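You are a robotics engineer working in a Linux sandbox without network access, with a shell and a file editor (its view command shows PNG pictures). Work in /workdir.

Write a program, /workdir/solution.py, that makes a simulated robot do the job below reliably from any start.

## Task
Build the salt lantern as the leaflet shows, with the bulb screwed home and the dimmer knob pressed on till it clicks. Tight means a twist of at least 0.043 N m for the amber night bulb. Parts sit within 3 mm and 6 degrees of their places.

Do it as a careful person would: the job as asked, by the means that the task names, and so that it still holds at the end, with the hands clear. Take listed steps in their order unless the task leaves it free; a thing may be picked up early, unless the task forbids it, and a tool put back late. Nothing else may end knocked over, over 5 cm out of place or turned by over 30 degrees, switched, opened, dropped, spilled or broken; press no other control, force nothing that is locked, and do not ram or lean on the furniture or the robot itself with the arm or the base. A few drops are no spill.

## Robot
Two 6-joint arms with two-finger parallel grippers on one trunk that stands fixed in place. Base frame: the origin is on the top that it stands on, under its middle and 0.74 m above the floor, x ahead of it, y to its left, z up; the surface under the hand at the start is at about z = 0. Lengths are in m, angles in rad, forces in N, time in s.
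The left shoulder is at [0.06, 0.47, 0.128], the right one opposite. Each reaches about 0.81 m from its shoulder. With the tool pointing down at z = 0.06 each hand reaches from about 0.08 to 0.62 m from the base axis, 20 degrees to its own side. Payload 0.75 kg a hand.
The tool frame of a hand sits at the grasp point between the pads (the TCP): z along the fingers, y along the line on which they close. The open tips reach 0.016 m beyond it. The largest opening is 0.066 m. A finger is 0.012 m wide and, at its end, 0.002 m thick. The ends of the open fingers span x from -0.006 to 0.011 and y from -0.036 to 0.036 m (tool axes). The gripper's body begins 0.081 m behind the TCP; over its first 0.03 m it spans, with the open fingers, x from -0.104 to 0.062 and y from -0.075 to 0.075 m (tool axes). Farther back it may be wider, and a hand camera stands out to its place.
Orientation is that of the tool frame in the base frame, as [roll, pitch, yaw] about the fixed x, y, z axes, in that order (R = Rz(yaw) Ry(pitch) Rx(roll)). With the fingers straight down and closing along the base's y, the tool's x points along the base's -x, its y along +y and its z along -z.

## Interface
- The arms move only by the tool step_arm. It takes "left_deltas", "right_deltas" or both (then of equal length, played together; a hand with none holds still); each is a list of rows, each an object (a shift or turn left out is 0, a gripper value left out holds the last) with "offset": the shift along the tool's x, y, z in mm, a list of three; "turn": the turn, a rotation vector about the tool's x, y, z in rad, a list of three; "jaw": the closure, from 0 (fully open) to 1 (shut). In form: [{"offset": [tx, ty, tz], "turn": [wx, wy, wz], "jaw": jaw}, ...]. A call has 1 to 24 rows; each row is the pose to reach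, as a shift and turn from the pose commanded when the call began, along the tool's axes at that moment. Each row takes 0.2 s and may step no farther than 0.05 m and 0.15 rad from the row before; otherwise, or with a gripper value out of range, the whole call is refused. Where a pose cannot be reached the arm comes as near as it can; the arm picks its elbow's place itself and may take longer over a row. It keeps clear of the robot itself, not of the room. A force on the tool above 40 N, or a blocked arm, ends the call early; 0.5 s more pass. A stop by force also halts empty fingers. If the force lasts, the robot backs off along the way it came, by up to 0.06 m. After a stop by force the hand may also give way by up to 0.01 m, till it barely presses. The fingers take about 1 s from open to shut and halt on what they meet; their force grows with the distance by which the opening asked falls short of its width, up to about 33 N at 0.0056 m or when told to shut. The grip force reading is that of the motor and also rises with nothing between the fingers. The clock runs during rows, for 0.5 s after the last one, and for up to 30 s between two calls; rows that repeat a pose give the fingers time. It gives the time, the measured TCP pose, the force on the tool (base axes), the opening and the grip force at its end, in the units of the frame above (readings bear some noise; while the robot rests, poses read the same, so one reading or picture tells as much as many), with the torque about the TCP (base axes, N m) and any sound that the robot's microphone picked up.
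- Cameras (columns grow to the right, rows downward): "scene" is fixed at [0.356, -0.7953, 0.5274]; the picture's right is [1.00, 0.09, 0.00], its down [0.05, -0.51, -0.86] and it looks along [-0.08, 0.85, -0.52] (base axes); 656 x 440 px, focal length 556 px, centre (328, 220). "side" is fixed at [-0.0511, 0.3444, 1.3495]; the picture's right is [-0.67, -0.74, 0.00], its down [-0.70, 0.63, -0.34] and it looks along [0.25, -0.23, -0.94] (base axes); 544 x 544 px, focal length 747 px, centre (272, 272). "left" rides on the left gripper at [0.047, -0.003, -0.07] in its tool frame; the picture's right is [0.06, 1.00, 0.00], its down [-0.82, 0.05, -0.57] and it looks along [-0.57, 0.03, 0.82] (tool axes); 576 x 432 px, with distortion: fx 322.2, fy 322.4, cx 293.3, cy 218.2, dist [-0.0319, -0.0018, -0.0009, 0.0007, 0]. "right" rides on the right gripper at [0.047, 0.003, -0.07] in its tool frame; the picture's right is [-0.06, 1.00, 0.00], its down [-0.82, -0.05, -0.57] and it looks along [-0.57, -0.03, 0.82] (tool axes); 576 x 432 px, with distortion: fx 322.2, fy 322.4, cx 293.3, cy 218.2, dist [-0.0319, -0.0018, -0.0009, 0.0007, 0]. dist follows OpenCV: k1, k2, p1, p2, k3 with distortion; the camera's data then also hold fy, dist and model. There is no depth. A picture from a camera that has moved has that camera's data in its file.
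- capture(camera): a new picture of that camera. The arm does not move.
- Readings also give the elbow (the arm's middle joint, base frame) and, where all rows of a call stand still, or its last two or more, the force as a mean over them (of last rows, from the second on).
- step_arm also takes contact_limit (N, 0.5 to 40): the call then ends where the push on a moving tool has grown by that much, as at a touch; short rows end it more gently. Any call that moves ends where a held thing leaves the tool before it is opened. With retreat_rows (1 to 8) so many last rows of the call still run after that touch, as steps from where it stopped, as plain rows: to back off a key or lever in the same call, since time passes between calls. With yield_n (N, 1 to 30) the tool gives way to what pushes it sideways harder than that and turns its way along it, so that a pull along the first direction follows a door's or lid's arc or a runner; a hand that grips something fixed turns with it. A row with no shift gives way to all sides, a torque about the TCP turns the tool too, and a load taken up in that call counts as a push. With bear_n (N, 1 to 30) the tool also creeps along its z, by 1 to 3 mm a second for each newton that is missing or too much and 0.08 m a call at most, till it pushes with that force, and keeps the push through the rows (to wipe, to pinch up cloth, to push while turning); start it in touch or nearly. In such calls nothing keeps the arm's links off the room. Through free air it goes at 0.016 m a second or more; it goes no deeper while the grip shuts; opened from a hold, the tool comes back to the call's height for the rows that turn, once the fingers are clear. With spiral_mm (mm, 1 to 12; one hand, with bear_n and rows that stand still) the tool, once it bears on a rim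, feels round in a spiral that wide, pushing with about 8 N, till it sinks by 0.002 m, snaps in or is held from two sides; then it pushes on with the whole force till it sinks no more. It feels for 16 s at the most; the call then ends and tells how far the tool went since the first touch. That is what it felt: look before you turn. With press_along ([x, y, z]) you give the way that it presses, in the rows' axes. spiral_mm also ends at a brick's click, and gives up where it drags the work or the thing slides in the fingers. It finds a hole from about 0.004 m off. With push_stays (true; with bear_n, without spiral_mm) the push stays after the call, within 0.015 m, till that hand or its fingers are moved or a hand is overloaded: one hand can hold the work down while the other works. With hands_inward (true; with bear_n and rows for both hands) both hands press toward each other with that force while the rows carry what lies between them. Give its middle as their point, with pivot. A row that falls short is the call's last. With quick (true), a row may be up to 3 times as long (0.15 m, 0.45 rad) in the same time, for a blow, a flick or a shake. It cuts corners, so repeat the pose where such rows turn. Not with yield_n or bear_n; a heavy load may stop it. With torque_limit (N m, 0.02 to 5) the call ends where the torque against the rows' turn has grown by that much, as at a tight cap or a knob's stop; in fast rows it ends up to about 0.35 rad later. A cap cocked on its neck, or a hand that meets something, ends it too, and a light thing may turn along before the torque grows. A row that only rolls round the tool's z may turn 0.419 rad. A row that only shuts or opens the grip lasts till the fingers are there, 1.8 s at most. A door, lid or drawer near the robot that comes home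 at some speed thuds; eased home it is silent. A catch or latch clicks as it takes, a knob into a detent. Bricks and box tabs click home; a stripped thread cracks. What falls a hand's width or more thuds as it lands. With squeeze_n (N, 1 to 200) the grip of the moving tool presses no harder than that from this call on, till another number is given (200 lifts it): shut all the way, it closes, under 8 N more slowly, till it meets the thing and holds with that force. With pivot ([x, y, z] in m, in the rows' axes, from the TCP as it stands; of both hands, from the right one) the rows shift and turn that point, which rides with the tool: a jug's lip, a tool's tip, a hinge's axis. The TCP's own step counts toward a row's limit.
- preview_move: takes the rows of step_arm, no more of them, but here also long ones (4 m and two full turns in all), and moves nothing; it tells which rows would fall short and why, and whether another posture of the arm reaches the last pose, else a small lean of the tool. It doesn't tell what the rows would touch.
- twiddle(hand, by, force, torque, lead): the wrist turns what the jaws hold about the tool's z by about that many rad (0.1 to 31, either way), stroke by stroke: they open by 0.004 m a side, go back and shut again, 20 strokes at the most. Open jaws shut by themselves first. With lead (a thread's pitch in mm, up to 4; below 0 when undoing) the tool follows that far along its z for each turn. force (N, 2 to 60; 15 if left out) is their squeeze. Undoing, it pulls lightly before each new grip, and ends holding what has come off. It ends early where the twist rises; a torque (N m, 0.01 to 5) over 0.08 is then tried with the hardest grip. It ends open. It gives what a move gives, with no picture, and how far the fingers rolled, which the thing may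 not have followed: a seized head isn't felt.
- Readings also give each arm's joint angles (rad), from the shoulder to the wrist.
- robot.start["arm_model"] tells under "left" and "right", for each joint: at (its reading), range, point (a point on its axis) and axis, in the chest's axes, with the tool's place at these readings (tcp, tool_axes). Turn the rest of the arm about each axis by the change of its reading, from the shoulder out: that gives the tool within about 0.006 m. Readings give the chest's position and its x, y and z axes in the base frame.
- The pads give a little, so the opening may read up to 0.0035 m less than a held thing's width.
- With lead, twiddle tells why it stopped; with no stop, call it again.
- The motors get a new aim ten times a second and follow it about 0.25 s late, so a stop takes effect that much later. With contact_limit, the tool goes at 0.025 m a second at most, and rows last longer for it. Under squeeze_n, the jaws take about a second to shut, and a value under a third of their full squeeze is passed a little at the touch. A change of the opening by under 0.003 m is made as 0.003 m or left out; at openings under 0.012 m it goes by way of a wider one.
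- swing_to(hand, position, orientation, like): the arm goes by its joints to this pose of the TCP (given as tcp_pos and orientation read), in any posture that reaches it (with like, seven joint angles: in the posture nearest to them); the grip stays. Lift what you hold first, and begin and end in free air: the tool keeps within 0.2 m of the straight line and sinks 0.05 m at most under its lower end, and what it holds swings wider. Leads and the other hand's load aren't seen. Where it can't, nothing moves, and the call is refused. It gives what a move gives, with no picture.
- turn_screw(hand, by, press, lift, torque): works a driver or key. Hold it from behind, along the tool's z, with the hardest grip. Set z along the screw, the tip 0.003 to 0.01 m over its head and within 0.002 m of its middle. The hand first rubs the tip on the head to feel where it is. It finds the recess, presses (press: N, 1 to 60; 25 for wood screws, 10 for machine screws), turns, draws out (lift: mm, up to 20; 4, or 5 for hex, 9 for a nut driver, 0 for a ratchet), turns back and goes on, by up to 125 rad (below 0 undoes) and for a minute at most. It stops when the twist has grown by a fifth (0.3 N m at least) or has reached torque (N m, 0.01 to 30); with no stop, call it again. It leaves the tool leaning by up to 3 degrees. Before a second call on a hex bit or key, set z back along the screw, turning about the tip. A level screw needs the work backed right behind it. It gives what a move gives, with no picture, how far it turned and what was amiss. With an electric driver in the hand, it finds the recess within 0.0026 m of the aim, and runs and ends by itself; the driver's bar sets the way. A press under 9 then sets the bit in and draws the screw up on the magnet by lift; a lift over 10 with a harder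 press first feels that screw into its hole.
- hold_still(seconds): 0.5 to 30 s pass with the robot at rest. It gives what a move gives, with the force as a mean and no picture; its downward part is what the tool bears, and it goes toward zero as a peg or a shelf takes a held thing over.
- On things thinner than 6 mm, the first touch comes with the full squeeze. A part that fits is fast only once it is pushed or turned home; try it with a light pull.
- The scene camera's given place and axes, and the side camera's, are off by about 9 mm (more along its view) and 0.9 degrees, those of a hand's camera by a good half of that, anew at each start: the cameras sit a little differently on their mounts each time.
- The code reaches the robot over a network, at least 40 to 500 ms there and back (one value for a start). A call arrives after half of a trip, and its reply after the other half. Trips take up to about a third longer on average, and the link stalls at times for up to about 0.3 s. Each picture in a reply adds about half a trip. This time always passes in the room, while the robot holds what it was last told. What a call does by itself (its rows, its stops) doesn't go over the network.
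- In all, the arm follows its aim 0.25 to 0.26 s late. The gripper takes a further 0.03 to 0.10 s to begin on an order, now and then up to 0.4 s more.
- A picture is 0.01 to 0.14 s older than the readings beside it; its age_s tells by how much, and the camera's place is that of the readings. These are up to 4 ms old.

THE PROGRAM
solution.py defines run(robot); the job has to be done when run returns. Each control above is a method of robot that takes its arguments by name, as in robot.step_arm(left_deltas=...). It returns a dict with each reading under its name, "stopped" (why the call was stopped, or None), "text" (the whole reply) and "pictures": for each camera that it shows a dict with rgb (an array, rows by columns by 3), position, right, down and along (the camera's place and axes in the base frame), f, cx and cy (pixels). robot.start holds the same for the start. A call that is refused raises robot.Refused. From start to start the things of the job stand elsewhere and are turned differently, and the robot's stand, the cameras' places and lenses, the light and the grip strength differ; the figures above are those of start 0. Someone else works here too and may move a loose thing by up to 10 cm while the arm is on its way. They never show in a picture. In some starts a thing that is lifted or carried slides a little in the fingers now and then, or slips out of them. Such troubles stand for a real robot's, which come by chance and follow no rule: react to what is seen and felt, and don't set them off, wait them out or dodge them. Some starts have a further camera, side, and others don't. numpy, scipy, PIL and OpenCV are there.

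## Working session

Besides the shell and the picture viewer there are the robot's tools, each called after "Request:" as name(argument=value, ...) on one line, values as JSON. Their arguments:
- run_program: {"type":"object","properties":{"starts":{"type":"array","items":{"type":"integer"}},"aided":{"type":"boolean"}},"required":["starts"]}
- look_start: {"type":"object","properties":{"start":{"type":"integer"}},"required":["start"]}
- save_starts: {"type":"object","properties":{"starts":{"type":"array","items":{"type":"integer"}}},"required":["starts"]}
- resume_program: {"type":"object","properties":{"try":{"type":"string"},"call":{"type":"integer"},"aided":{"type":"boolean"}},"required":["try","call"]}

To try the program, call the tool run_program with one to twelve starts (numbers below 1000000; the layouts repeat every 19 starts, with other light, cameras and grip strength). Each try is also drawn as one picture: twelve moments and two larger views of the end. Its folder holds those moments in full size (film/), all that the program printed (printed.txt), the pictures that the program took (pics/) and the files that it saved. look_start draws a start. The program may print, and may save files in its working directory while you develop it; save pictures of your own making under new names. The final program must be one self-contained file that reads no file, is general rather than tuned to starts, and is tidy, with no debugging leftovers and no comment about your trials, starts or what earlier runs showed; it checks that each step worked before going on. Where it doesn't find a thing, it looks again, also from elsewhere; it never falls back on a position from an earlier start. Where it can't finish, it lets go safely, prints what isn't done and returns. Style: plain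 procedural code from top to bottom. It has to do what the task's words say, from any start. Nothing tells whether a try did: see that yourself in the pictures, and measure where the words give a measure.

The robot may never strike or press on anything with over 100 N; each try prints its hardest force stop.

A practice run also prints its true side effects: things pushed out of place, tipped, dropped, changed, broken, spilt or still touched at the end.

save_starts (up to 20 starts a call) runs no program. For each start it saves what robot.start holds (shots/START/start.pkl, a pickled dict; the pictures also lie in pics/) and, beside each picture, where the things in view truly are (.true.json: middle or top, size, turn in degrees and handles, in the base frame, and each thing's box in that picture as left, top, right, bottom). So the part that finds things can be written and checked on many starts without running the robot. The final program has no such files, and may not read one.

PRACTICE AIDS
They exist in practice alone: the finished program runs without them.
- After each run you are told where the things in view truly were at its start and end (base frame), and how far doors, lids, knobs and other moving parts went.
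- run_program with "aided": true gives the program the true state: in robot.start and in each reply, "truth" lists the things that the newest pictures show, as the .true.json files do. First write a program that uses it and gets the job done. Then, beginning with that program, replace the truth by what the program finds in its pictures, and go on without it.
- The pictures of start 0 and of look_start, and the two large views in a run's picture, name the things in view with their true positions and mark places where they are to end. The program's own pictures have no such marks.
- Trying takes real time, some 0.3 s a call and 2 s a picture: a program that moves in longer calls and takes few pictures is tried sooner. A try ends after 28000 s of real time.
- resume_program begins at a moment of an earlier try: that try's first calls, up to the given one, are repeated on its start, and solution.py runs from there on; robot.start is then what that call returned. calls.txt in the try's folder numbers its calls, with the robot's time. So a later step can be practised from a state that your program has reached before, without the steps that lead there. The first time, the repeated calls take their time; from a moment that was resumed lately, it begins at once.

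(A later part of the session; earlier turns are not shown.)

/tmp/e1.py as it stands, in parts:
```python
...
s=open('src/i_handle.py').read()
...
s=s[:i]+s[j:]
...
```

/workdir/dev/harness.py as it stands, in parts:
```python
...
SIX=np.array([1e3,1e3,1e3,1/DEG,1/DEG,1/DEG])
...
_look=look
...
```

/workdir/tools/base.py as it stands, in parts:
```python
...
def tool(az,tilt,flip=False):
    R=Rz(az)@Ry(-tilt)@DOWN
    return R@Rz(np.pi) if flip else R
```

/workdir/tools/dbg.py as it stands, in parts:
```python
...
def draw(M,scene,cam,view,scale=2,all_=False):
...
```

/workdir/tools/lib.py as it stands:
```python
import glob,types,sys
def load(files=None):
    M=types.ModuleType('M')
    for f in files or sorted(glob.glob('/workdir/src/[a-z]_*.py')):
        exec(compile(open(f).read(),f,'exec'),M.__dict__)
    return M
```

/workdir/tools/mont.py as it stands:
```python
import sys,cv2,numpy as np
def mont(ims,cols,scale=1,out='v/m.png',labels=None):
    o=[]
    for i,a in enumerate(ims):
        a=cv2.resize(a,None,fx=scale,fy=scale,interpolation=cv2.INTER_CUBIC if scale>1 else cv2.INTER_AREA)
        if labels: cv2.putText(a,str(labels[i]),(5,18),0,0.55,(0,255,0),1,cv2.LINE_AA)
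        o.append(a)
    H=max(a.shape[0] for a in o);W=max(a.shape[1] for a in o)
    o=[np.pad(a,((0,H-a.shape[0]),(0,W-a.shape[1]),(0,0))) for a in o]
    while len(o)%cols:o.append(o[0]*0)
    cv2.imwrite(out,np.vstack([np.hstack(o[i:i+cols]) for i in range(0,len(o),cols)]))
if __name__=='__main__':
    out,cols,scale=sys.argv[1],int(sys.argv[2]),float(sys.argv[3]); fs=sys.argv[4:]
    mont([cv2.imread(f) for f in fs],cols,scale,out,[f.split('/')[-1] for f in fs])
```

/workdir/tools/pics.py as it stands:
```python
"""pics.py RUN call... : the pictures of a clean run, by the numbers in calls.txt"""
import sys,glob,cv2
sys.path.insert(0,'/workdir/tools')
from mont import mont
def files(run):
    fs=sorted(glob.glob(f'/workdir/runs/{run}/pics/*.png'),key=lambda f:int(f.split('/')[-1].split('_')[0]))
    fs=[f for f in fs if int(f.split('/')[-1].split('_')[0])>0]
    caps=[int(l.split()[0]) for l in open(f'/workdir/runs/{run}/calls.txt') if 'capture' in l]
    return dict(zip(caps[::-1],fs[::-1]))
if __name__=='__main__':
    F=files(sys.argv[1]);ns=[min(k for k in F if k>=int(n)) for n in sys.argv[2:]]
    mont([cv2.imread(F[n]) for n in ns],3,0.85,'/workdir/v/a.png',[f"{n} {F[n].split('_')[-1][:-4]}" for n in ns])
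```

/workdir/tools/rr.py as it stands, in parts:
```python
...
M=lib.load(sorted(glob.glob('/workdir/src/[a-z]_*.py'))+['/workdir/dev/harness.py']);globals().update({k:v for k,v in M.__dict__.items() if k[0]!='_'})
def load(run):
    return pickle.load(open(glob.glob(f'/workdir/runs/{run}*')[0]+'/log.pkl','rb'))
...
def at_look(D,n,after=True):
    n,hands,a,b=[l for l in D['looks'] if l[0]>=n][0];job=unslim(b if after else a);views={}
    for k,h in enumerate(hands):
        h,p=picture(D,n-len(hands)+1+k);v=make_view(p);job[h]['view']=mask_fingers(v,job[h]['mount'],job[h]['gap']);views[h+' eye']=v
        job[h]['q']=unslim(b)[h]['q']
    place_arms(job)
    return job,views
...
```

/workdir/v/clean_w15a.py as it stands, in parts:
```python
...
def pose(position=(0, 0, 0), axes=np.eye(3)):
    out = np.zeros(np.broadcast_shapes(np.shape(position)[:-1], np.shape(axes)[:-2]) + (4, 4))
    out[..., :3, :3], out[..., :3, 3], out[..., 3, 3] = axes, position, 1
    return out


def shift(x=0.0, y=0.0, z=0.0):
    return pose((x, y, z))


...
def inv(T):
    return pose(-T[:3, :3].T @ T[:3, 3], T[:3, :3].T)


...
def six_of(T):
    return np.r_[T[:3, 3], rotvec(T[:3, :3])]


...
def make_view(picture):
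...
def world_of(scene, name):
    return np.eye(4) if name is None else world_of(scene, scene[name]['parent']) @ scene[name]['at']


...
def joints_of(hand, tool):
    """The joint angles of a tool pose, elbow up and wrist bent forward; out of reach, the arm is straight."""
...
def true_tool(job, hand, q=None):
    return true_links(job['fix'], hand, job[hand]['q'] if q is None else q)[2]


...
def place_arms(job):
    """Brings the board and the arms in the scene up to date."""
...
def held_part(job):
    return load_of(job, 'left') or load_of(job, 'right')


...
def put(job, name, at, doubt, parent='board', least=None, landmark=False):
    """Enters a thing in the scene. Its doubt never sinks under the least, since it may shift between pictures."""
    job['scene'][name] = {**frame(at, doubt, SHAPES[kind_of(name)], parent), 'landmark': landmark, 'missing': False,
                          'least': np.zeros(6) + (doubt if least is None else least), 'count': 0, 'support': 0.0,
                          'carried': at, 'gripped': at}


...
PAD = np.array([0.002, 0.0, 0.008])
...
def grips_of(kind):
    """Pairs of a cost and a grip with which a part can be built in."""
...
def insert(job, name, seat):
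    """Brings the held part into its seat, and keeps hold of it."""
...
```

```bash
cd /workdir; cp v/clean_w15a.py solution.py; grep -n "MARK\|Setback" runs/051_start256/log.txt | cut -c1-120; grep -n "look" runs/051_start256/log.txt | sed -n 75,110p | cut -c1-170; sed -n 470,590p runs/050_start256/calls.txt | awk '{printf "%s %s %s | ", $1,$2,substr($4,1,4)}'
```

```text
5:[55] MARK step 1 cpu 35.13 wall 116.84
14:[66] MARK knob held cpu 35.68 wall 132.84
51:[119] MARK knob in cpu 43.98 wall 235.76
53:[123] MARK step 2 cpu 44.40 wall 240.65
59:[138] MARK step 3 cpu 44.86 wall 267.74
65:[149] MARK reflector held cpu 45.58 wall 282.24
75:[164] MARK reflector in cpu 48.93 wall 313.21
77:[168] MARK step 4 cpu 49.39 wall 318.14
92:[201] MARK bulb held cpu 54.54 wall 379.62
100:[212] MARK bulb in cpu 55.87 wall 404.00
103:[219] MARK step 5 cpu 56.48 wall 449.03
110:[245] MARK step 6 cpu 60.03 wall 516.29
117:[263] MARK step 7 cpu 63.73 wall 566.45
123:[277] MARK post 1 held cpu 65.21 wall 587.29
132:[293] MARK post 1 in cpu 67.19 wall 631.29
134:[297] MARK step 8 cpu 67.68 wall 638.26
140:[310] MARK post 3 held cpu 69.06 wall 657.62
149:[326] MARK post 3 in cpu 71.17 wall 700.56
151:[330] MARK step 9 cpu 71.68 wall 707.40
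157:[344] MARK post 0 held cpu 72.58 wall 731.25
166:[359] MARK post 0 in cpu 74.66 wall 773.22
168:[363] MARK step 10 cpu 75.04 wall 779.00
174:[376] MARK post 2 held cpu 76.07 wall 798.40
183:[390] MARK post 2 in cpu 77.51 wall 830.28
185:[394] MARK step 11 cpu 77.85 wall 836.65
191:[405] MARK tile 3 held cpu 79.64 wall 855.69
204:[424] MARK tile 3 in cpu 82.17 wall 902.45
206:[428] MARK step 12 cpu 82.61 wall 907.62
212:[440] MARK tile 2 held cpu 84.07 wall 926.27
226:[459] MARK tile 2 in cpu 86.85 wall 969.52
228:[463] MARK step 13 cpu 87.26 wall 974.43
234:[475] MARK tile 1 held cpu 88.29 wall 992.51
245:[490] MARK tile 1 in cpu 90.34 wall 1026.68
247:[494] MARK step 14 cpu 90.81 wall 1031.27
254:[506] MARK tile 0 held cpu 92.00 wall 1048.47
264:[520] MARK tile 0 in cpu 93.63 wall 1080.91
267:[527] MARK step 15 cpu 96.08 wall 1093.91
273:[539] MARK roof held cpu 96.69 wall 1111.36
276:[540] MARK step 16 cpu 97.48 wall 1114.31
282:[560] MARK roof held cpu 110.88 wall 1156.76
294:[577] MARK roof in cpu 115.14 wall 1189.42
296:[581] MARK step 17 cpu 115.52 wall 1193.91
304:[593] MARK dome held cpu 116.03 wall 1213.39
313:[606] MARK dome in cpu 118.25 wall 1238.99
299:[588] look ('right',) [False] board:1.00/39
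302:[593] look ('right',) [False] board:1.00/14 dome:0.98/60
303:[593]    look  off  slip [-0.3  0.  -0.1  1.  -0.9  0.7] 0.98/60
307:[600]    look  off [-0.7  0.  -0.1  1.2 -0.9  1.6] slip [-0.3  0.  -0.2  1.  -2.  -1. ] 0.91/133
309:[603]    look  off [-0.3  0.2  0.7  2.  -0.4 -0.4] slip [-0.2 -0.1 -0.3 -0.6 -3.3 -1.4] 0.93/96
312:[606]    look  off [-0.8 -1.5  3.5 -1.8  0.4  0. ] slip [-0.3  0.  -0.3  0.6 -2.5 -0.8] 0.95/116
470 1054.6 step | 471 1055.6 step | 472 1060.5 step | 473 1062.5 step | 474 1064.7 step | 475 1064.8 capt | 476 1064.9 capt | 477 1073.8 step | 478 1079.4 step | 479 1083.4 step | 480 1083.5 capt | 481 1085.5 step | 482 1090.2 step | 483 1090.3 capt | 484 1092.9 step | 485 1093.0 capt | 486 1101.0 step | 487 1102.2 step | 488 1102.3 capt | 489 1104.1 step | 490 1108.7 step | 491 1108.8 capt | 492 1111.5 step | 493 1111.6 capt | 494 1119.6 step | 495 1120.8 step | 496 1121.1 capt | 497 1122.8 step | 498 1127.4 step | 499 1127.5 capt | 500 1130.5 step | 501 1130.6 capt | 502 1139.2 step | 503 1140.3 step | 504 1140.4 capt | 505 1142.1 step | 506 1146.8 step | 507 1146.8 capt | 508 1149.9 step | 509 1150.0 capt | 510 1156.3 step | 511 1158.7 step | 512 1162.7 step | 513 1162.8 capt | 514 1172.5 step | 515 1177.9 step | 516 1180.3 step | 517 1180.4 capt | 518 1182.0 step | 519 1186.6 step | 520 1186.7 capt | 521 1189.8 step | 522 1189.9 capt | 523 1192.5 step | 524 1192.6 capt | 525 1197.5 step | 526 1198.7 step | 527 1199.9 step | 528 1201.1 step | 529 1204.9 step | 530 1205.0 capt | 531 1211.0 step | 532 1213.0 step | 533 1221.4 step | 534 1224.6 step | 535 1224.7 capt | 536 1225.9 step | 537 1231.3 step | 538 1232.2 step | 539 1232.3 capt | 540 1234.9 step | 541 1235.0 capt | 542 1237.1 step | 543 1237.2 capt | 544 1242.4 step | 545 1243.6 step | 546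 1244.8 step | 547 1246.0 step | 548 1249.6 step | 549 1249.7 capt | 550 1255.7 step | 551 1258.1 step | 552 1263.7 step | 553 1265.9 step | 554 1271.9 step | 555 1272.9 step | 556 1273.9 step | 557 1276.3 step | 558 1276.4 capt | 559 1276.5 capt | 560 1283.5 step | 561 1284.7 step | 562 1291.3 step | 563 1291.4 capt | 564 1297.2 step | 565 1299.4 step | 566 1304.8 step | 567 1305.8 step | 568 1310.6 step | 569 1311.6 step | 570 1314.2 step | 571 1314.3 capt | 572 1314.4 capt | 573 1318.0 step | 574 1320.0 step | 575 1320.1 capt | 576 1320.2 capt | 577 1324.8 step | 578 1324.8 capt | 579 1325.0 capt | 580 1327.9 step | 581 1328.0 capt | 582 1328.1 capt | 583 1333.8 step | 584 1339.5 step | 585 1340.5 step | 586 1340.6 capt | 587 1344.2 step | 588 1345.3 step | 589 1349.7 step | 590 1354.2 step | 
```

```bash
cd /workdir; cat src/e_move.py
```

```text
# ---------------------------------------------------------------- moving
# Friction makes each joint rest short of its aim. An arm keeps its 'aim' (what the motors were told) and the 'lags'
# that it has met lately: reading less aim, in one row after going back and in one after going forth.

USUAL_LAGS = np.array([[3.5, 24.0, 14.0, 2.0, 3.0, 2.5], [-3.5, 4.0, -1.0, -2.0, -3.0, -2.5]]) * 1e-3
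STIFFNESS = np.array([100.0, 330.0, 250.0, 40.0, 80.0, 40.0])


def read_tool(reply, hand):
    return pose(reply[hand + '_tcp_pos'], Rotation.from_euler('xyz', reply[hand + '_orientation']).as_matrix())


def listen(job, reply):
    job['clicked'] |= 'snap' in reply['text']
    return reply


def take_in(job, reply):
    job['reply'] = reply
    listen(job, reply)
    for hand in HANDS:
        job[hand]['q'] = joints_of(hand, read_tool(reply, hand))
        job[hand]['gap'] = reply[hand + '_finger_gap']
    place_arms(job)
    return reply


def lose_aim(job, hand):
    """After a call that ended by itself, the motors' aim is only roughly known."""
    job[hand].update(aim=job[hand]['q'], lags=USUAL_LAGS.copy(), lost=True)


def renew_aim(job, hand):
    """Makes the motors' aim known again, in free air."""
    arm = job[hand]
    tool = links_of(hand, arm['q'])[2]
    lose_aim(job, hand)
    take_in(job, job['robot'].swing_to(hand=hand, position=tool[:3, 3].tolist(), like=job['reply'][hand + '_joint angles'],
                                       orientation=Rotation.from_matrix(tool[:3, :3]).as_euler('xyz').tolist()))
    arm['lost'] = False


def load_of(job, hand):
    return next((name for name, f in job['scene'].items() if f['parent'] == hand and f['form'] is not None), None)


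def held_part(job):
    return load_of(job, 'left') or load_of(job, 'right')


def forget(job, name):
    job['last seen'][name] = world_of(job['scene'], name)
    del job['scene'][name]


def check_load(job, hand):
    name = load_of(job, hand)
    if name and job[hand]['gap'] < job['scene'][name]['width'] - 0.007:
        forget(job, name)
        raise Setback(f'the {kind_of(name)} slipped out of the fingers')


def send(job, hand, aims, jaw=None, **options):
    """Plays joint aims as rows. Tells whether all of them ran."""
    arm = job[hand]
    for first in range(0, len(aims), 24):
        part = np.array(aims[first:first + 24])
        steps = inv(links_of(hand, arm['aim'])[2]) @ links_of(hand, part)[2]
        rows = [{'offset': (s[:3, 3] / MM).tolist(), 'turn': rotvec(s[:3, :3]).tolist()} for s in steps]
        if jaw is not None:
            rows[0]['jaw'] = float(jaw)
        reply = take_in(job, job['robot'].step_arm(**{hand + '_deltas': rows}, **options))
        arm['aim'] = part[-1]
        if reply['stopped']:
            lose_aim(job, hand)
        for each in HANDS:
            check_load(job, each)
        if reply['stopped']:
            return False
    return True


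def in_steps(hand, start, end, stride):
    """Joint angles from start to end, so close that the tool goes at most stride a step."""
    tools = links_of(hand, np.linspace(start, end, 9))[2]
    moves = np.linalg.norm(np.diff(tools[:, :3, 3], axis=0), axis=1).max()
    turns = np.linalg.norm(rotvec(np.swapaxes(tools[:-1, :3, :3], 1, 2) @ tools[1:, :3, :3]), axis=1).max()
    return np.linspace(start, end, int(8 * max(moves / stride, turns / min(0.115, 5 * stride))) + 2)[1:]


def glide(job, hand, goals, stride=0.03, rest=1, free=True, **options):
    """Goes through these readings, making up for the joints' friction. In free air it learns the lags at the end."""
    arm = job[hand]
    at, aims, way, lag = arm['q'], [arm['aim']], np.zeros(6), arm['q'] - arm['aim']
    for goal in goals:
        moves = np.abs(goal - at) > 0.8e-3
        way = np.where(moves, np.sign(goal - at), way)
        lag = np.where(moves, np.where(way > 0, arm['lags'][1], arm['lags'][0]), lag)
        bend = np.clip((min(at[2], goal[2]) - 0.3) / 0.6, 0.35, 1)
        steps = in_steps(hand, at, goal, min(stride, 0.03 * bend)) - lag
        aims += list(in_steps(hand, aims[-1], steps[0], 0.045)) + list(steps[1:])
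        at = goal
    last = aims.pop()
    if len(aims) > 1 and np.abs(aims[1] - aims[0]).max() > 0.02:
        aims[1:1] = [aims[0] + part * (aims[1] - aims[0]) for part in (0.15, 0.5)]
    if np.abs(last - aims[-1]).max() > 0.02:
        aims += [last + part * (aims[-1] - last) for part in (0.4, 0.12)]
    done = send(job, hand, aims[1:] + [last] * (1 + rest), **options)
    if done and free:
        if np.abs(arm['q'] - arm['aim']).max() > 0.08:
            lose_aim(job, hand)
            return False
        arm['lags'] += 0.55 * (arm['q'] - arm['aim'] - arm['lags']) * np.array([way < 0, way > 0])
    return done


def slide(job, hand, target, stride=0.01, **options):
    """Takes the tool straight to a true pose."""
    start = true_tool(job, hand)
    count = int(np.linalg.norm(target[:3, 3] - start[:3, 3]) / 0.02) + 1
    goals = joints_to(job, hand, np.array([blend(start, target, (k + 1) / count) for k in range(count)]))
    return glide(job, hand, goals, stride, **options)


def slopes_of(measure, q):
    return np.column_stack([(measure(q + 1e-5 * step) - measure(q)) / 1e-5 for step in np.eye(6)])


def steer(job, hand, target, tip, within=0.3 * MM, tries=5):
    """Swings the hand about its wrist, whose joints move finest, till the tip (a point in the tool's axes) is over
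    where the target would put it, and the heading is the target's."""
    def error(q):
        tool = true_tool(job, hand, q)
        return np.r_[(apply(tool, tip) - apply(target, tip))[:2], 0.05 * rotvec(tool[:3, :3] @ target[:3, :3].T)[2]]

    for _ in range(tries):
        q = job[hand]['q']
        if np.linalg.norm(error(q)) < within:
            break
        slopes = slopes_of(error, q) * (0, 0, 0, 1, 1, 1)
        step = slopes.T @ np.linalg.solve(slopes @ slopes.T + 1e-4 * np.eye(3), error(q))
        glide(job, hand, [q - np.clip(step, -0.03, 0.03)])


def bear_down(job, hand, force, tip, rows=5):
    """Adds this much push, straight down at the tip, to what the arm exerts. It keeps the arm from pushing aside."""
    arm = job[hand]
    give = -force * slopes_of(lambda q: apply(true_tool(job, hand, q), tip), arm['q'])[2] / STIFFNESS
    return send(job, hand, [arm['aim'] + give * min(1, (k + 1) / rows) for k in range(rows + 2)])


def set_jaw(job, hand, gap, **options):
    send(job, hand, [job[hand]['aim']] * 2, jaw=np.clip(1 - gap / WIDEST, 0, 1), **options)


# ---------------------------------------------------------------- keeping clear

def room_shape():
    return shape(solids=[block(0.3, 0, 3, 3, -1, 0), rod(0, 0, 0.05, 0, 0.05), block(-0.06, 0, 0.17, 0.09, 0, 0.6),
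                         block(0.04, -0.47, 0.24, 0.21, 0, 0.025), block(0.04, 0.47, 0.24, 0.21, 0, 0.025),
                         block(1.2, 0, 1, 3, 0, 2)])


def sides_shape():
    """The wall to the left of the board and the space to be left alone on its right."""
    return shape(solids=[block(0.3, 1.13, 3, 1, 0, 2), block(0.3, -1.23, 3, 1, 0, 0.25)])


def obstacles(job, hand, without=(), arm_margin=0.012):
    """The solids of everything but this arm, what it holds and the things named. An arm keeps well off the built-in
    roof while the dome is lost, since it may lie there."""
    scene, rows = job['scene'], []
    for name, f in scene.items():
        if f['form'] is not None and name not in without and kind_of(chain(scene, name)[-1]) != hand:
            T = world_of(scene, name)
            wider = arm_margin if kind_of(name) in HANDS else f.get('margin', 0.0)
            if hand and name == 'roof' and is_roofed(job) and is_lost(job, 'dome'):
                wider = 0.045
            rows += [np.r_[apply(T, s[:3]), T[:3, :3].ravel(), s[3:6] + wider, s[6]] for s in f['form']['solids']]
    return np.array(rows)


def depth_to(solids, points):
    """The distance from each point to the nearest solid."""
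    axes = solids[:, 3:12].reshape(-1, 3, 3)
    local = np.abs((points @ axes.transpose(1, 0, 2).reshape(3, -1)).reshape(len(points), -1, 3)
                   - np.einsum('mi,mij->mj', solids[:, :3], axes))
    out = local - solids[:, 12:15]
    is_round = solids[:, 15] > 0
    out[:, is_round, 0] = np.hypot(local[:, is_round, 0], local[:, is_round, 1]) - solids[is_round, 12]
    out[:, is_round, 1] = -1
    return (np.sqrt((np.maximum(out, 0) ** 2).sum(2)) + np.minimum(out.max(2), 0)).min(1)


def part_balls(kind, at):
    solids = SHAPES[kind]['solids']
    low, high = (solids[:, :3] - solids[:, 3:6]).min(0), (solids[:, :3] + solids[:, 3:6]).max(0)
    points = np.column_stack(grid_of(*[np.linspace(a, b, int((b - a) / 0.03) + 2) for a, b in zip(low, high)]))
    return np.c_[apply(at, points), np.full(len(points), 0.004)]


def load_balls(job, hand):
    """Balls that cover what the hand holds, in the tool's axes."""
    name = load_of(job, hand)
    return part_balls(kind_of(name), job['scene'][name]['at']) if name else np.zeros((0, 4))


def clearances(job, hand, q, solids, balls):
    """For each row of joint angles, how near the arm with these balls on its tool comes to the solids."""
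    elbow, wrist, tool = true_links(job['fix'], hand, np.atleast_2d(q))
    crook = SHOULDER[hand] + spun(np.atleast_2d(q)[:, 0], 2) @ spun(np.atleast_2d(q)[:, 1], 1) @ (UPPER_ARM * UP)
    limbs = np.stack([wrist + part * (elbow - wrist) for part in np.linspace(0.15, 1, 6)] + [crook], 1)
    points = np.concatenate([apply(tool, balls[:, :3]), limbs], 1)
    radii = np.r_[balls[:, 3], np.full(7, 0.045)]
    return (depth_to(solids, points.reshape(-1, 3)).reshape(len(points), -1) - radii).min(1)


def grow_route(dice, starts, goals, is_free):
    """Grows a tree of random steps from the ways that lead out of each end, till the two meet."""
    trees = starts, goals
    for k in range(900):
        grown, other = trees[k % 2], trees[1 - k % 2]
        aim = dice.normal(trees[dice.integers(2)][0][0], dice.choice((0.3, 0.8)))
        way = min(grown, key=lambda way: np.abs(way[-1] - aim).sum())
        step = way[-1] + (aim - way[-1]) * min(1, 0.3 / np.abs(aim - way[-1]).max())
        if np.isfinite(strain_of(step)) and is_free(way[-1], step):
            grown.append(way + [step])
            back = min(other, key=lambda way: np.abs(way[-1] - step).sum())
            if is_free(step, back[-1]):
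                return (grown[-1] + back[::-1])[::1 - 2 * (k % 2)]
    return None


def straightened(route, is_free):
    """The stops of a route after its first, without those that can be left out."""
    stops, at = [], 0
    while at < len(route) - 1:
        at = next(k for k in range(len(route) - 1, at, -1) if k == at + 1 or is_free(route[at], route[k]))
        stops.append(route[at])
    return stops


def find_route(job, hand, goal):
    """Joint angles to go through that keep clear of everything, or None."""
    start = job[hand]['q']
    solids = obstacles(job, hand)
    balls = np.vstack([hand_balls(job[hand]['gap']), load_balls(job, hand)])
    at_start, at_goal = clearances(job, hand, np.array([start, goal]), solids, balls)

    def is_free(a, b):
        steps = in_steps(hand, a, b, 0.015)
        tcp = links_of(hand, np.vstack([steps, start, goal]))[2][:, :3, 3]
        need = np.minimum(at_start + 0.25 * np.linalg.norm(tcp[:-2] - tcp[-2], axis=1),
                          at_goal + 0.25 * np.linalg.norm(tcp[:-2] - tcp[-1], axis=1))
        need = np.minimum(need - 0.002, 0.025)
        return all((clearances(job, hand, steps[k::4], solids, balls) > need[k::4]).all()
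                   for k in range(min(4, len(steps))))

    def raised(q):
        tool = true_tool(job, hand, q)
        inward = unit((SHOULDER[hand] - tool[:3, 3]) * (1, 1, 0))
        ways = (UP, UP + 0.5 * inward, UP + 1.2 * inward, -tool[:3, 2])
        ups = [joints_to(job, hand, pose(rise * way) @ tool) for rise in (0.03, 0.07, 0.12, 0.18) for way in ways]
        return [q] + [up for up in ups if np.isfinite(strain_of(up)) and is_free(q, up)]

    if is_free(start, goal):
        return [goal]
    outs, ins = raised(start), raised(goal)
    pairs = sorted([(a, b) for a in outs for b in ins], key=lambda p: np.abs(p[0] - start).sum() + np.abs(p[1] - goal).sum())
    for a, b in pairs[1:60]:
        if is_free(a, b):
            return [a, b, goal]
    route = grow_route(job['dice'], [[start, a] for a in outs], [[goal, b] for b in ins], is_free)
    return route and straightened(route, is_free)


def travel(job, hand, goal, **options):
    """Goes round everything to these readings. Tells whether it got there."""
    for _ in range(2):
        if job[hand]['lost']:
            renew_aim(job, hand)
        route = find_route(job, hand, goal)
        if route is None:
            return False
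        job[hand]['lags'] = (job[hand]['lags'] + USUAL_LAGS) / 2
        if glide(job, hand, route, rest=2, **options):
            return True
    return False
```

```bash
cd /workdir; cat > tools/t_256.py <<'E'
import sys;sys.path.insert(0,'/workdir/tools')
from rr import *
import json,time
from pics import files
np.set_printoptions(precision=1,suppress=True,linewidth=200)
D=load('051_start256');F=files('050_start256')
job,_=at_look(D,440)
name=held_part(job);print(name,job['built'],six_of(job['scene'][name]['gripped'])*SIX)
def pic(n):
    p=json.load(open(F[n][:-3]+'json'));p['rgb']=cv2.imread(F[n])[...,::-1].copy();return F[n].split('_')[-1][:-4],p
class R:
    def __init__(s): s.q=[]
    def capture(s,camera): 
        h,p=s.q.pop(0);assert h==camera;return {'pictures':{h:p},'text':''}
job['robot']=R()
M.listen=lambda job,r:r
ims=[];lab=[]
def do(arg):
    job['robot'].q=[pic(int(n)) for n in arg.split(',')];hands=[h for h,p in job['robot'].q]
    for h,p in job['robot'].q: job[h]['q']=joints_of(h,make_view(p)['given']@inv(job[h]['given mount']))
    place_arms(job);t=time.time()
    views=M._look(job,*hands);f=job['scene'][name]
    print(arg,[job[h]['located'] for h in hands],f"{f['support']:.2f}/{f['count']}",f['missing'],'slip',six_of(pose(-PAD)@f['at']@inv(f['gripped'])@pose(PAD))*SIX,f'{time.time()-t:.1f}s')
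    for e,v in views.items():
        ims.append(dbg.draw(M,job['scene'],e,v,1));lab.append(f'{arg} {e}')
    return views
if __name__=='__main__':
    for arg in sys.argv[1:]: do(arg)
    mont(ims[-9:],3,0.85,'v/a.png',lab[-9:])
E
python3 tools/t_256.py 424 432,433 437 445,446 450,451
```

```text
tile 2 {('knob', 0): 'knob', ('reflector', 0): 'reflector', ('bulb', 0): 'bulb', ('post', 3): 'post 1', ('post', 0): 'post 3', ('post', 1): 'post 0', ('post', 2): 'post 2', ('tile', 1): 'tile 3'} [  11.3    0.    64.4 -122.  -122.    10.7]
424 [True] 0.13/55 True slip [ 0.   0.1  0.2  0.3 -1.  -0.1] 1.0s
432,433 [True, True] 0.09/148 True slip [ 0.   0.1  0.2  0.3 -1.  -0.1] 1.5s
437 [True] 0.21/39 True slip [ 0.   0.1  0.2  0.3 -1.  -0.1] 0.7s
445,446 [True, True] 0.93/143 False slip [ -9.3  -0.   25.7  -0.  -32.1  -0.2] 1.1s
450,451 [True, True] 0.47/121 False slip [-23.5  -0.1  21.3  -0.5 -61.3   0.5] 0.9s
```

View /workdir/v/a.png

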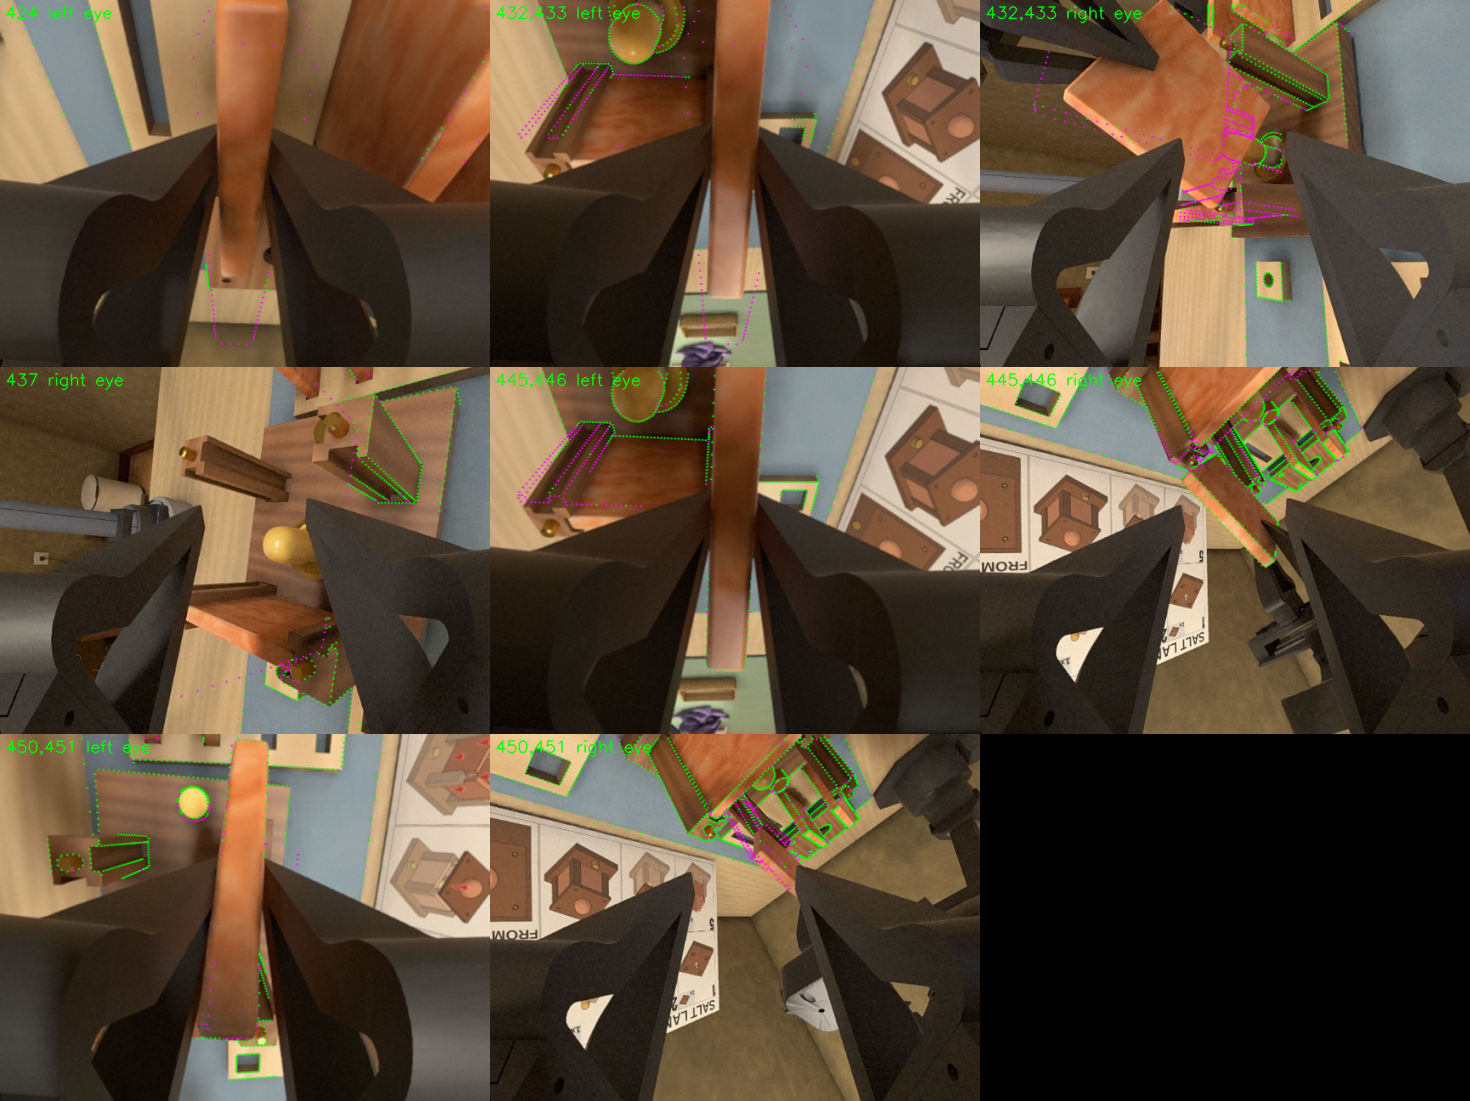

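```bash
cd /workdir; cat > tools/t_256b.py <<'E'
from t_256 import *
j0,_=at_look(D,435);T=world_of(j0['scene'],'tile 2')
for n in (417,419,424):
    h,p=pic(n);q=joints_of(h,make_view(p)['given']@inv(job[h]['given mount']));tool=true_tool(job,h,q)
    print(n,'tile in tool',six_of(inv(tool)@T)*SIX,'slip vs logged grip',six_of(pose(-PAD)@inv(tool)@T@inv(job['scene'][name]['gripped'])@pose(PAD))*SIX,'tool z',tool[:3,2].round(2)*100)
print([l[0] for l in D['looks'] if 425<l[0]<445])
E
cd tools; python3 t_256b.py; cd ..; sed -n 1,140p src/h_grip.py
```

```text
tile 2 {('knob', 0): 'knob', ('reflector', 0): 'reflector', ('bulb', 0): 'bulb', ('post', 3): 'post 1', ('post', 0): 'post 3', ('post', 1): 'post 0', ('post', 2): 'post 2', ('tile', 1): 'tile 3'} [  11.3    0.    64.4 -122.  -122.    10.7]
417 tile in tool [  13.     1.1  150.7  121.6 -122.4  -10.9] slip vs logged grip [  0.3   1.2  86.5  31.4  -0.2 176.8] tool z [  0.  18. -98.]
419 tile in tool [  11.8    1.2  134.1  121.7 -122.5  -10.5] slip vs logged grip [ -0.7   1.2  69.8  31.    0.  176.9] tool z [  0.  17. -98.]
424 tile in tool [  15.8    0.8   91.   121.8 -122.3  -10.5] slip vs logged grip [  3.4   0.8  26.7  31.1   0.1 177.1] tool z [  0.  17. -98.]
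[428, 433, 435, 440]
# ---------------------------------------------------------------- choosing a grip

PAD = np.array([0.002, 0.0, 0.008])
TIP = np.array([0.0025, 0.0, 0.016])
DOWN = np.diag([-1.0, 1.0, -1.0])
WIDTH = {'knob': 0.026, 'reflector': 0.052, 'bulb': 0.026, 'post': 0.026, 'tile': 0.012, 'roof': 0.0515, 'dome': 0.054}
OPENING = {'knob': 0.046, 'reflector': WIDEST, 'bulb': 0.039, 'post': 0.044, 'tile': 0.024, 'roof': 0.063, 'dome': WIDEST}
WAIST = {'knob': 0.012, 'reflector': 0.0105, 'dome': 0.018, 'bulb': 0.026}
DEPTHS = ((0.0, 0.044), (0.4, 0.030), (1.0, 0.018))
ROUND = flat(0.0, 0.0, 0.0, np.arange(24) * 15 * DEG)


def grip(point, bearing, tilt):
    """The tool's pose, in a part's axes, with the pads at the point. With tilt above 0 the camera is uppermost."""
    return pose(point, spun(bearing, 2) @ DOWN @ spun(tilt * DEG, 1)) @ pose(-PAD)


def post_grip(high, k, tilt):
    """The pads lie beside the groove that they would else sink into."""
    return grip((-0.005 * (1 - k % 2), 0.005 * (k % 2), high), k * np.pi / 2, tilt)


def grips_of(kind):
    """Pairs of a cost and a grip with which a part can be built in."""
    if kind in ('knob', 'reflector', 'dome'):
        return [((t / 25) ** 2, grip((0, 0, WAIST[kind] + abs(t) * 0.02 * MM), 0, t)) for t in range(-40, 41, 10)]
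    if kind == 'bulb':
        return [(cost, pose((0, 0, high + PAD[2]), DOWN)) for cost, high in ((0.0, 0.041), (0.8, 0.045))]
    if kind == 'post':
        return [((t / 30) ** 2 + cost, post_grip(POST_HIGH - down, k, t))
                for cost, down in DEPTHS for k in range(4) for t in range(-50, 51, 10)]
    if kind == 'tile':
        return [((t / 30) ** 2 + cost, grip((0, 0, TILE_HIGH - down), side * np.pi / 2, t))
                for cost, down in DEPTHS for side in (-1, 1) for t in range(-40, 41, 10)]
    return [((t / 20) ** 2, turn(z=k * np.pi / 2) @ grip((0, 0.0473, 0.0095), side, t))
            for k in range(4) for side in (0, np.pi) for t in range(-30, 31, 10)]


def any_grips(kind):
    """Pairs of a cost and a grip with which a part can be taken up however it lies, and be handed over."""
    tilts = range(-165, 181, 15)
    if kind in LOOSE:
        heights = ((0.0, WAIST[kind]), (0.6, 0.042))[:1 + (kind == 'bulb')]
        return [(cost + 150 * out, grip((0, 0, high), 0, t) @ shift(z=-out))
                for cost, high in heights for out in (0, 0.0035) for t in tilts]
    if kind == 'post':
        return [(abs(z - 0.04) * 15, post_grip(z, k, t))
                for z in (0.02, 0.04, 0.065, 0.095) for k in range(4) for t in tilts]
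    if kind == 'tile':
        return [(0.0, grip((0, 0, TILE_HIGH / 2), side * np.pi / 2, t) @ shift(z=-out))
                for out in (0.01, 0.03) for side in (-1, 1) for t in tilts]
    return [(cost, over @ hold) for cost, hold in grips_of(kind) for over in (np.eye(4), shift(z=ROOF_HIGH) @ turn(x=np.pi))]


def fits_hand(kind, hold):
    """Whether the part keeps clear of the gripper's body and the camera in this grip."""
    solids = np.array([np.r_[s[:3], np.eye(3).ravel(), s[3:]] for s in SHAPES[kind]['solids']])
    return (depth_to(solids, apply(hold, BODY_BALLS[:, :3])) - BODY_BALLS[:, 3]).min() > 0.007


def depth_of(kind, hold):
    """How far the part reaches back between the fingers, from their tips."""
    solids = SHAPES[kind]['solids']
    rims = np.vstack([solids[:, :3] + solids[:, 3:6] * corner for corner in np.column_stack(grid_of(*[(-1, 1)] * 3))])
    return float(np.clip(0.016 - apply(inv(hold), rims)[:, 2].min(), 0.015, 0.06))


def reach_cost(job, hand, tools, rise):
    """The strain of tool poses together with that of the same poses raised, and drawn back."""
    low, high, back = (joints_to(job, hand, poses) for poses in (tools, shift(z=rise) @ tools, tools @ shift(z=-0.06)))
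    return (strain_of(low) + 0.5 * strain_of(high) + 0.3 * np.minimum(strain_of(back), 12)
            + np.where(np.abs(low - high).max(-1) > 0.3 + 8 * rise, np.inf, 0))


def cheapest_clear(job, hand, tools, costs, rise, solids, balls, limit=np.inf):
    """Of these tool poses, the cost and index of the best one that the hand can come down to without touching."""
    best = (limit, None)
    for i in np.argsort(costs):
        if costs[i] >= best[0]:
            break
        way = np.array([tools[i], shift(z=0.006) @ tools[i], shift(z=rise / 2) @ tools[i], shift(z=rise) @ tools[i],
                        tools[i] @ shift(z=-0.02), tools[i] @ shift(z=-0.04), tools[i] @ shift(z=-0.06)])
        room = clearances(job, hand, joints_to(job, hand, way), solids, balls)
        total = costs[i] + 4 * max(0, 1 - room[1:].min() / 0.009) ** 2
        if room.min() > 0 and total < best[0]:
            best = (total, i)
    return best


def fixed_obstacles(job, hand, *names):
    return obstacles(job, hand, [n for n in job['scene'] if n in names or kind_of(chain(job['scene'], n)[-1]) in HANDS])


def spins_of(kind):
    return ROUND if kind in LOOSE else ROUND[:1]


def takes_of(job, name, hand, grips):
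    """The costs of the grips that fit, the grips, the part's equal turns, and the cost of reaching each at each turn."""
    kind, at = kind_of(name), world_of(job['scene'], name)
    spins = spins_of(kind)
    base, holds = (np.array(column) for column in zip(*[g for g in grips if fits_hand(kind, g[1])]))
    tools = at @ spins @ holds[:, None]
    before = tools @ np.array([[shift(z=-depth_of(kind, hold) - 0.012)] for hold in holds])
    slant = np.abs(tools[..., 2, 1])
    costs = reach_cost(job, hand, tools, 0.03) + 3 * slant
    for failed in job['failed grips']:
        costs += 3 * (np.abs(tools - failed) < (0.2, 0.2, 0.2, 0.015)).all((2, 3))
    possible = (slant < (0.75 if kind == 'tile' else 0.6)) & (tools[..., 2, 2] < -0.3)
    possible &= np.isfinite(strain_of(joints_to(job, hand, before)))
    return base, holds, spins, np.where(possible, costs, np.inf)


def plan_grip(job, name, seats, rise):
    """The cost, hand and grip that take a part from where it is to one of the seats (poses in the world's axes).
    The grip is in the part's axes."""
    kind, at = kind_of(name), world_of(job['scene'], name)
    best = (np.inf, None, None)
    for hand in HANDS:
        solids, balls = fixed_obstacles(job, hand, name), hand_balls(OPENING[kind], WIDTH[kind])
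        base, holds, spins, take_costs = takes_of(job, name, hand, grips_of(kind))
        put_costs = reach_cost(job, hand, seats @ holds[:, None], rise)
        least = base + take_costs.min(1) + put_costs.min(1)
        for g in np.argsort(least):
            if least[g] >= best[0]:
                break
            take, i = cheapest_clear(job, hand, at @ spins @ holds[g], take_costs[g], 0.03, solids, balls)
            if i is not None:
                costs = base[g] + take + put_costs[g]
                total, j = cheapest_clear(job, hand, seats @ holds[g], costs, rise, solids, balls, best[0])
                if j is not None:
                    best = (total, hand, spins[i] @ holds[g])
    return best


def final_grips(job, name, hand, seats, rise):
    """Pairs of a cost and a grip with which this hand can bring a part to one of the seats."""
    kind = kind_of(name)
    solids, balls = fixed_obstacles(job, hand, name), hand_balls(OPENING[kind], WIDTH[kind])
    found = []
```

```bash
cd /workdir; python3 - <<'E'
s=open('tools/t_256.py').read()
s=s.replace("ims=[];lab=[]","""ims=[];lab=[]
j0,_=at_look(D,435);T=world_of(j0['scene'],'tile 2')
h,p=pic(419);tool=true_tool(job,h,joints_of(h,make_view(p)['given']@inv(job[h]['given mount'])))@shift(z=0.072)
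hold=min([g for c,g in grips_of('tile')],key=lambda g:np.abs(T@g-tool).sum());print(six_of(inv(tool)@T@hold)*SIX)
w=job['scene'][name]['width'];put(job,name,inv(hold),0.0,'left');job['scene'][name]['width']=w
""")
open('tools/t_256.py','w').write(s)
E
python3 tools/t_256.py 424 432,433 437 445,446 450,451
```

```text
tile 2 {('knob', 0): 'knob', ('reflector', 0): 'reflector', ('bulb', 0): 'bulb', ('post', 3): 'post 1', ('post', 0): 'post 3', ('post', 1): 'post 0', ('post', 2): 'post 2', ('tile', 1): 'tile 3'} [  11.3    0.    64.4 -122.  -122.    10.7]
[ 0.2  1.2 -1.1 -0.1 -0.1 -0.4]
424 [True] 0.11/57 True slip [ 0. -0.  0.  0.  0.  0.] 1.0s
432,433 [True, True] 0.10/147 True slip [ 0. -0.  0.  0.  0.  0.] 1.6s
437 [True] 0.08/37 True slip [ 0. -0.  0.  0.  0.  0.] 1.0s
445,446 [True, True] 0.94/143 False slip [-10.3  -0.   26.6  -0.  -32.1  -0.2] 1.2s
450,451 [True, True] 0.48/121 False slip [-24.9  -0.1  21.6  -0.5 -61.3   0.5] 1.1s
```

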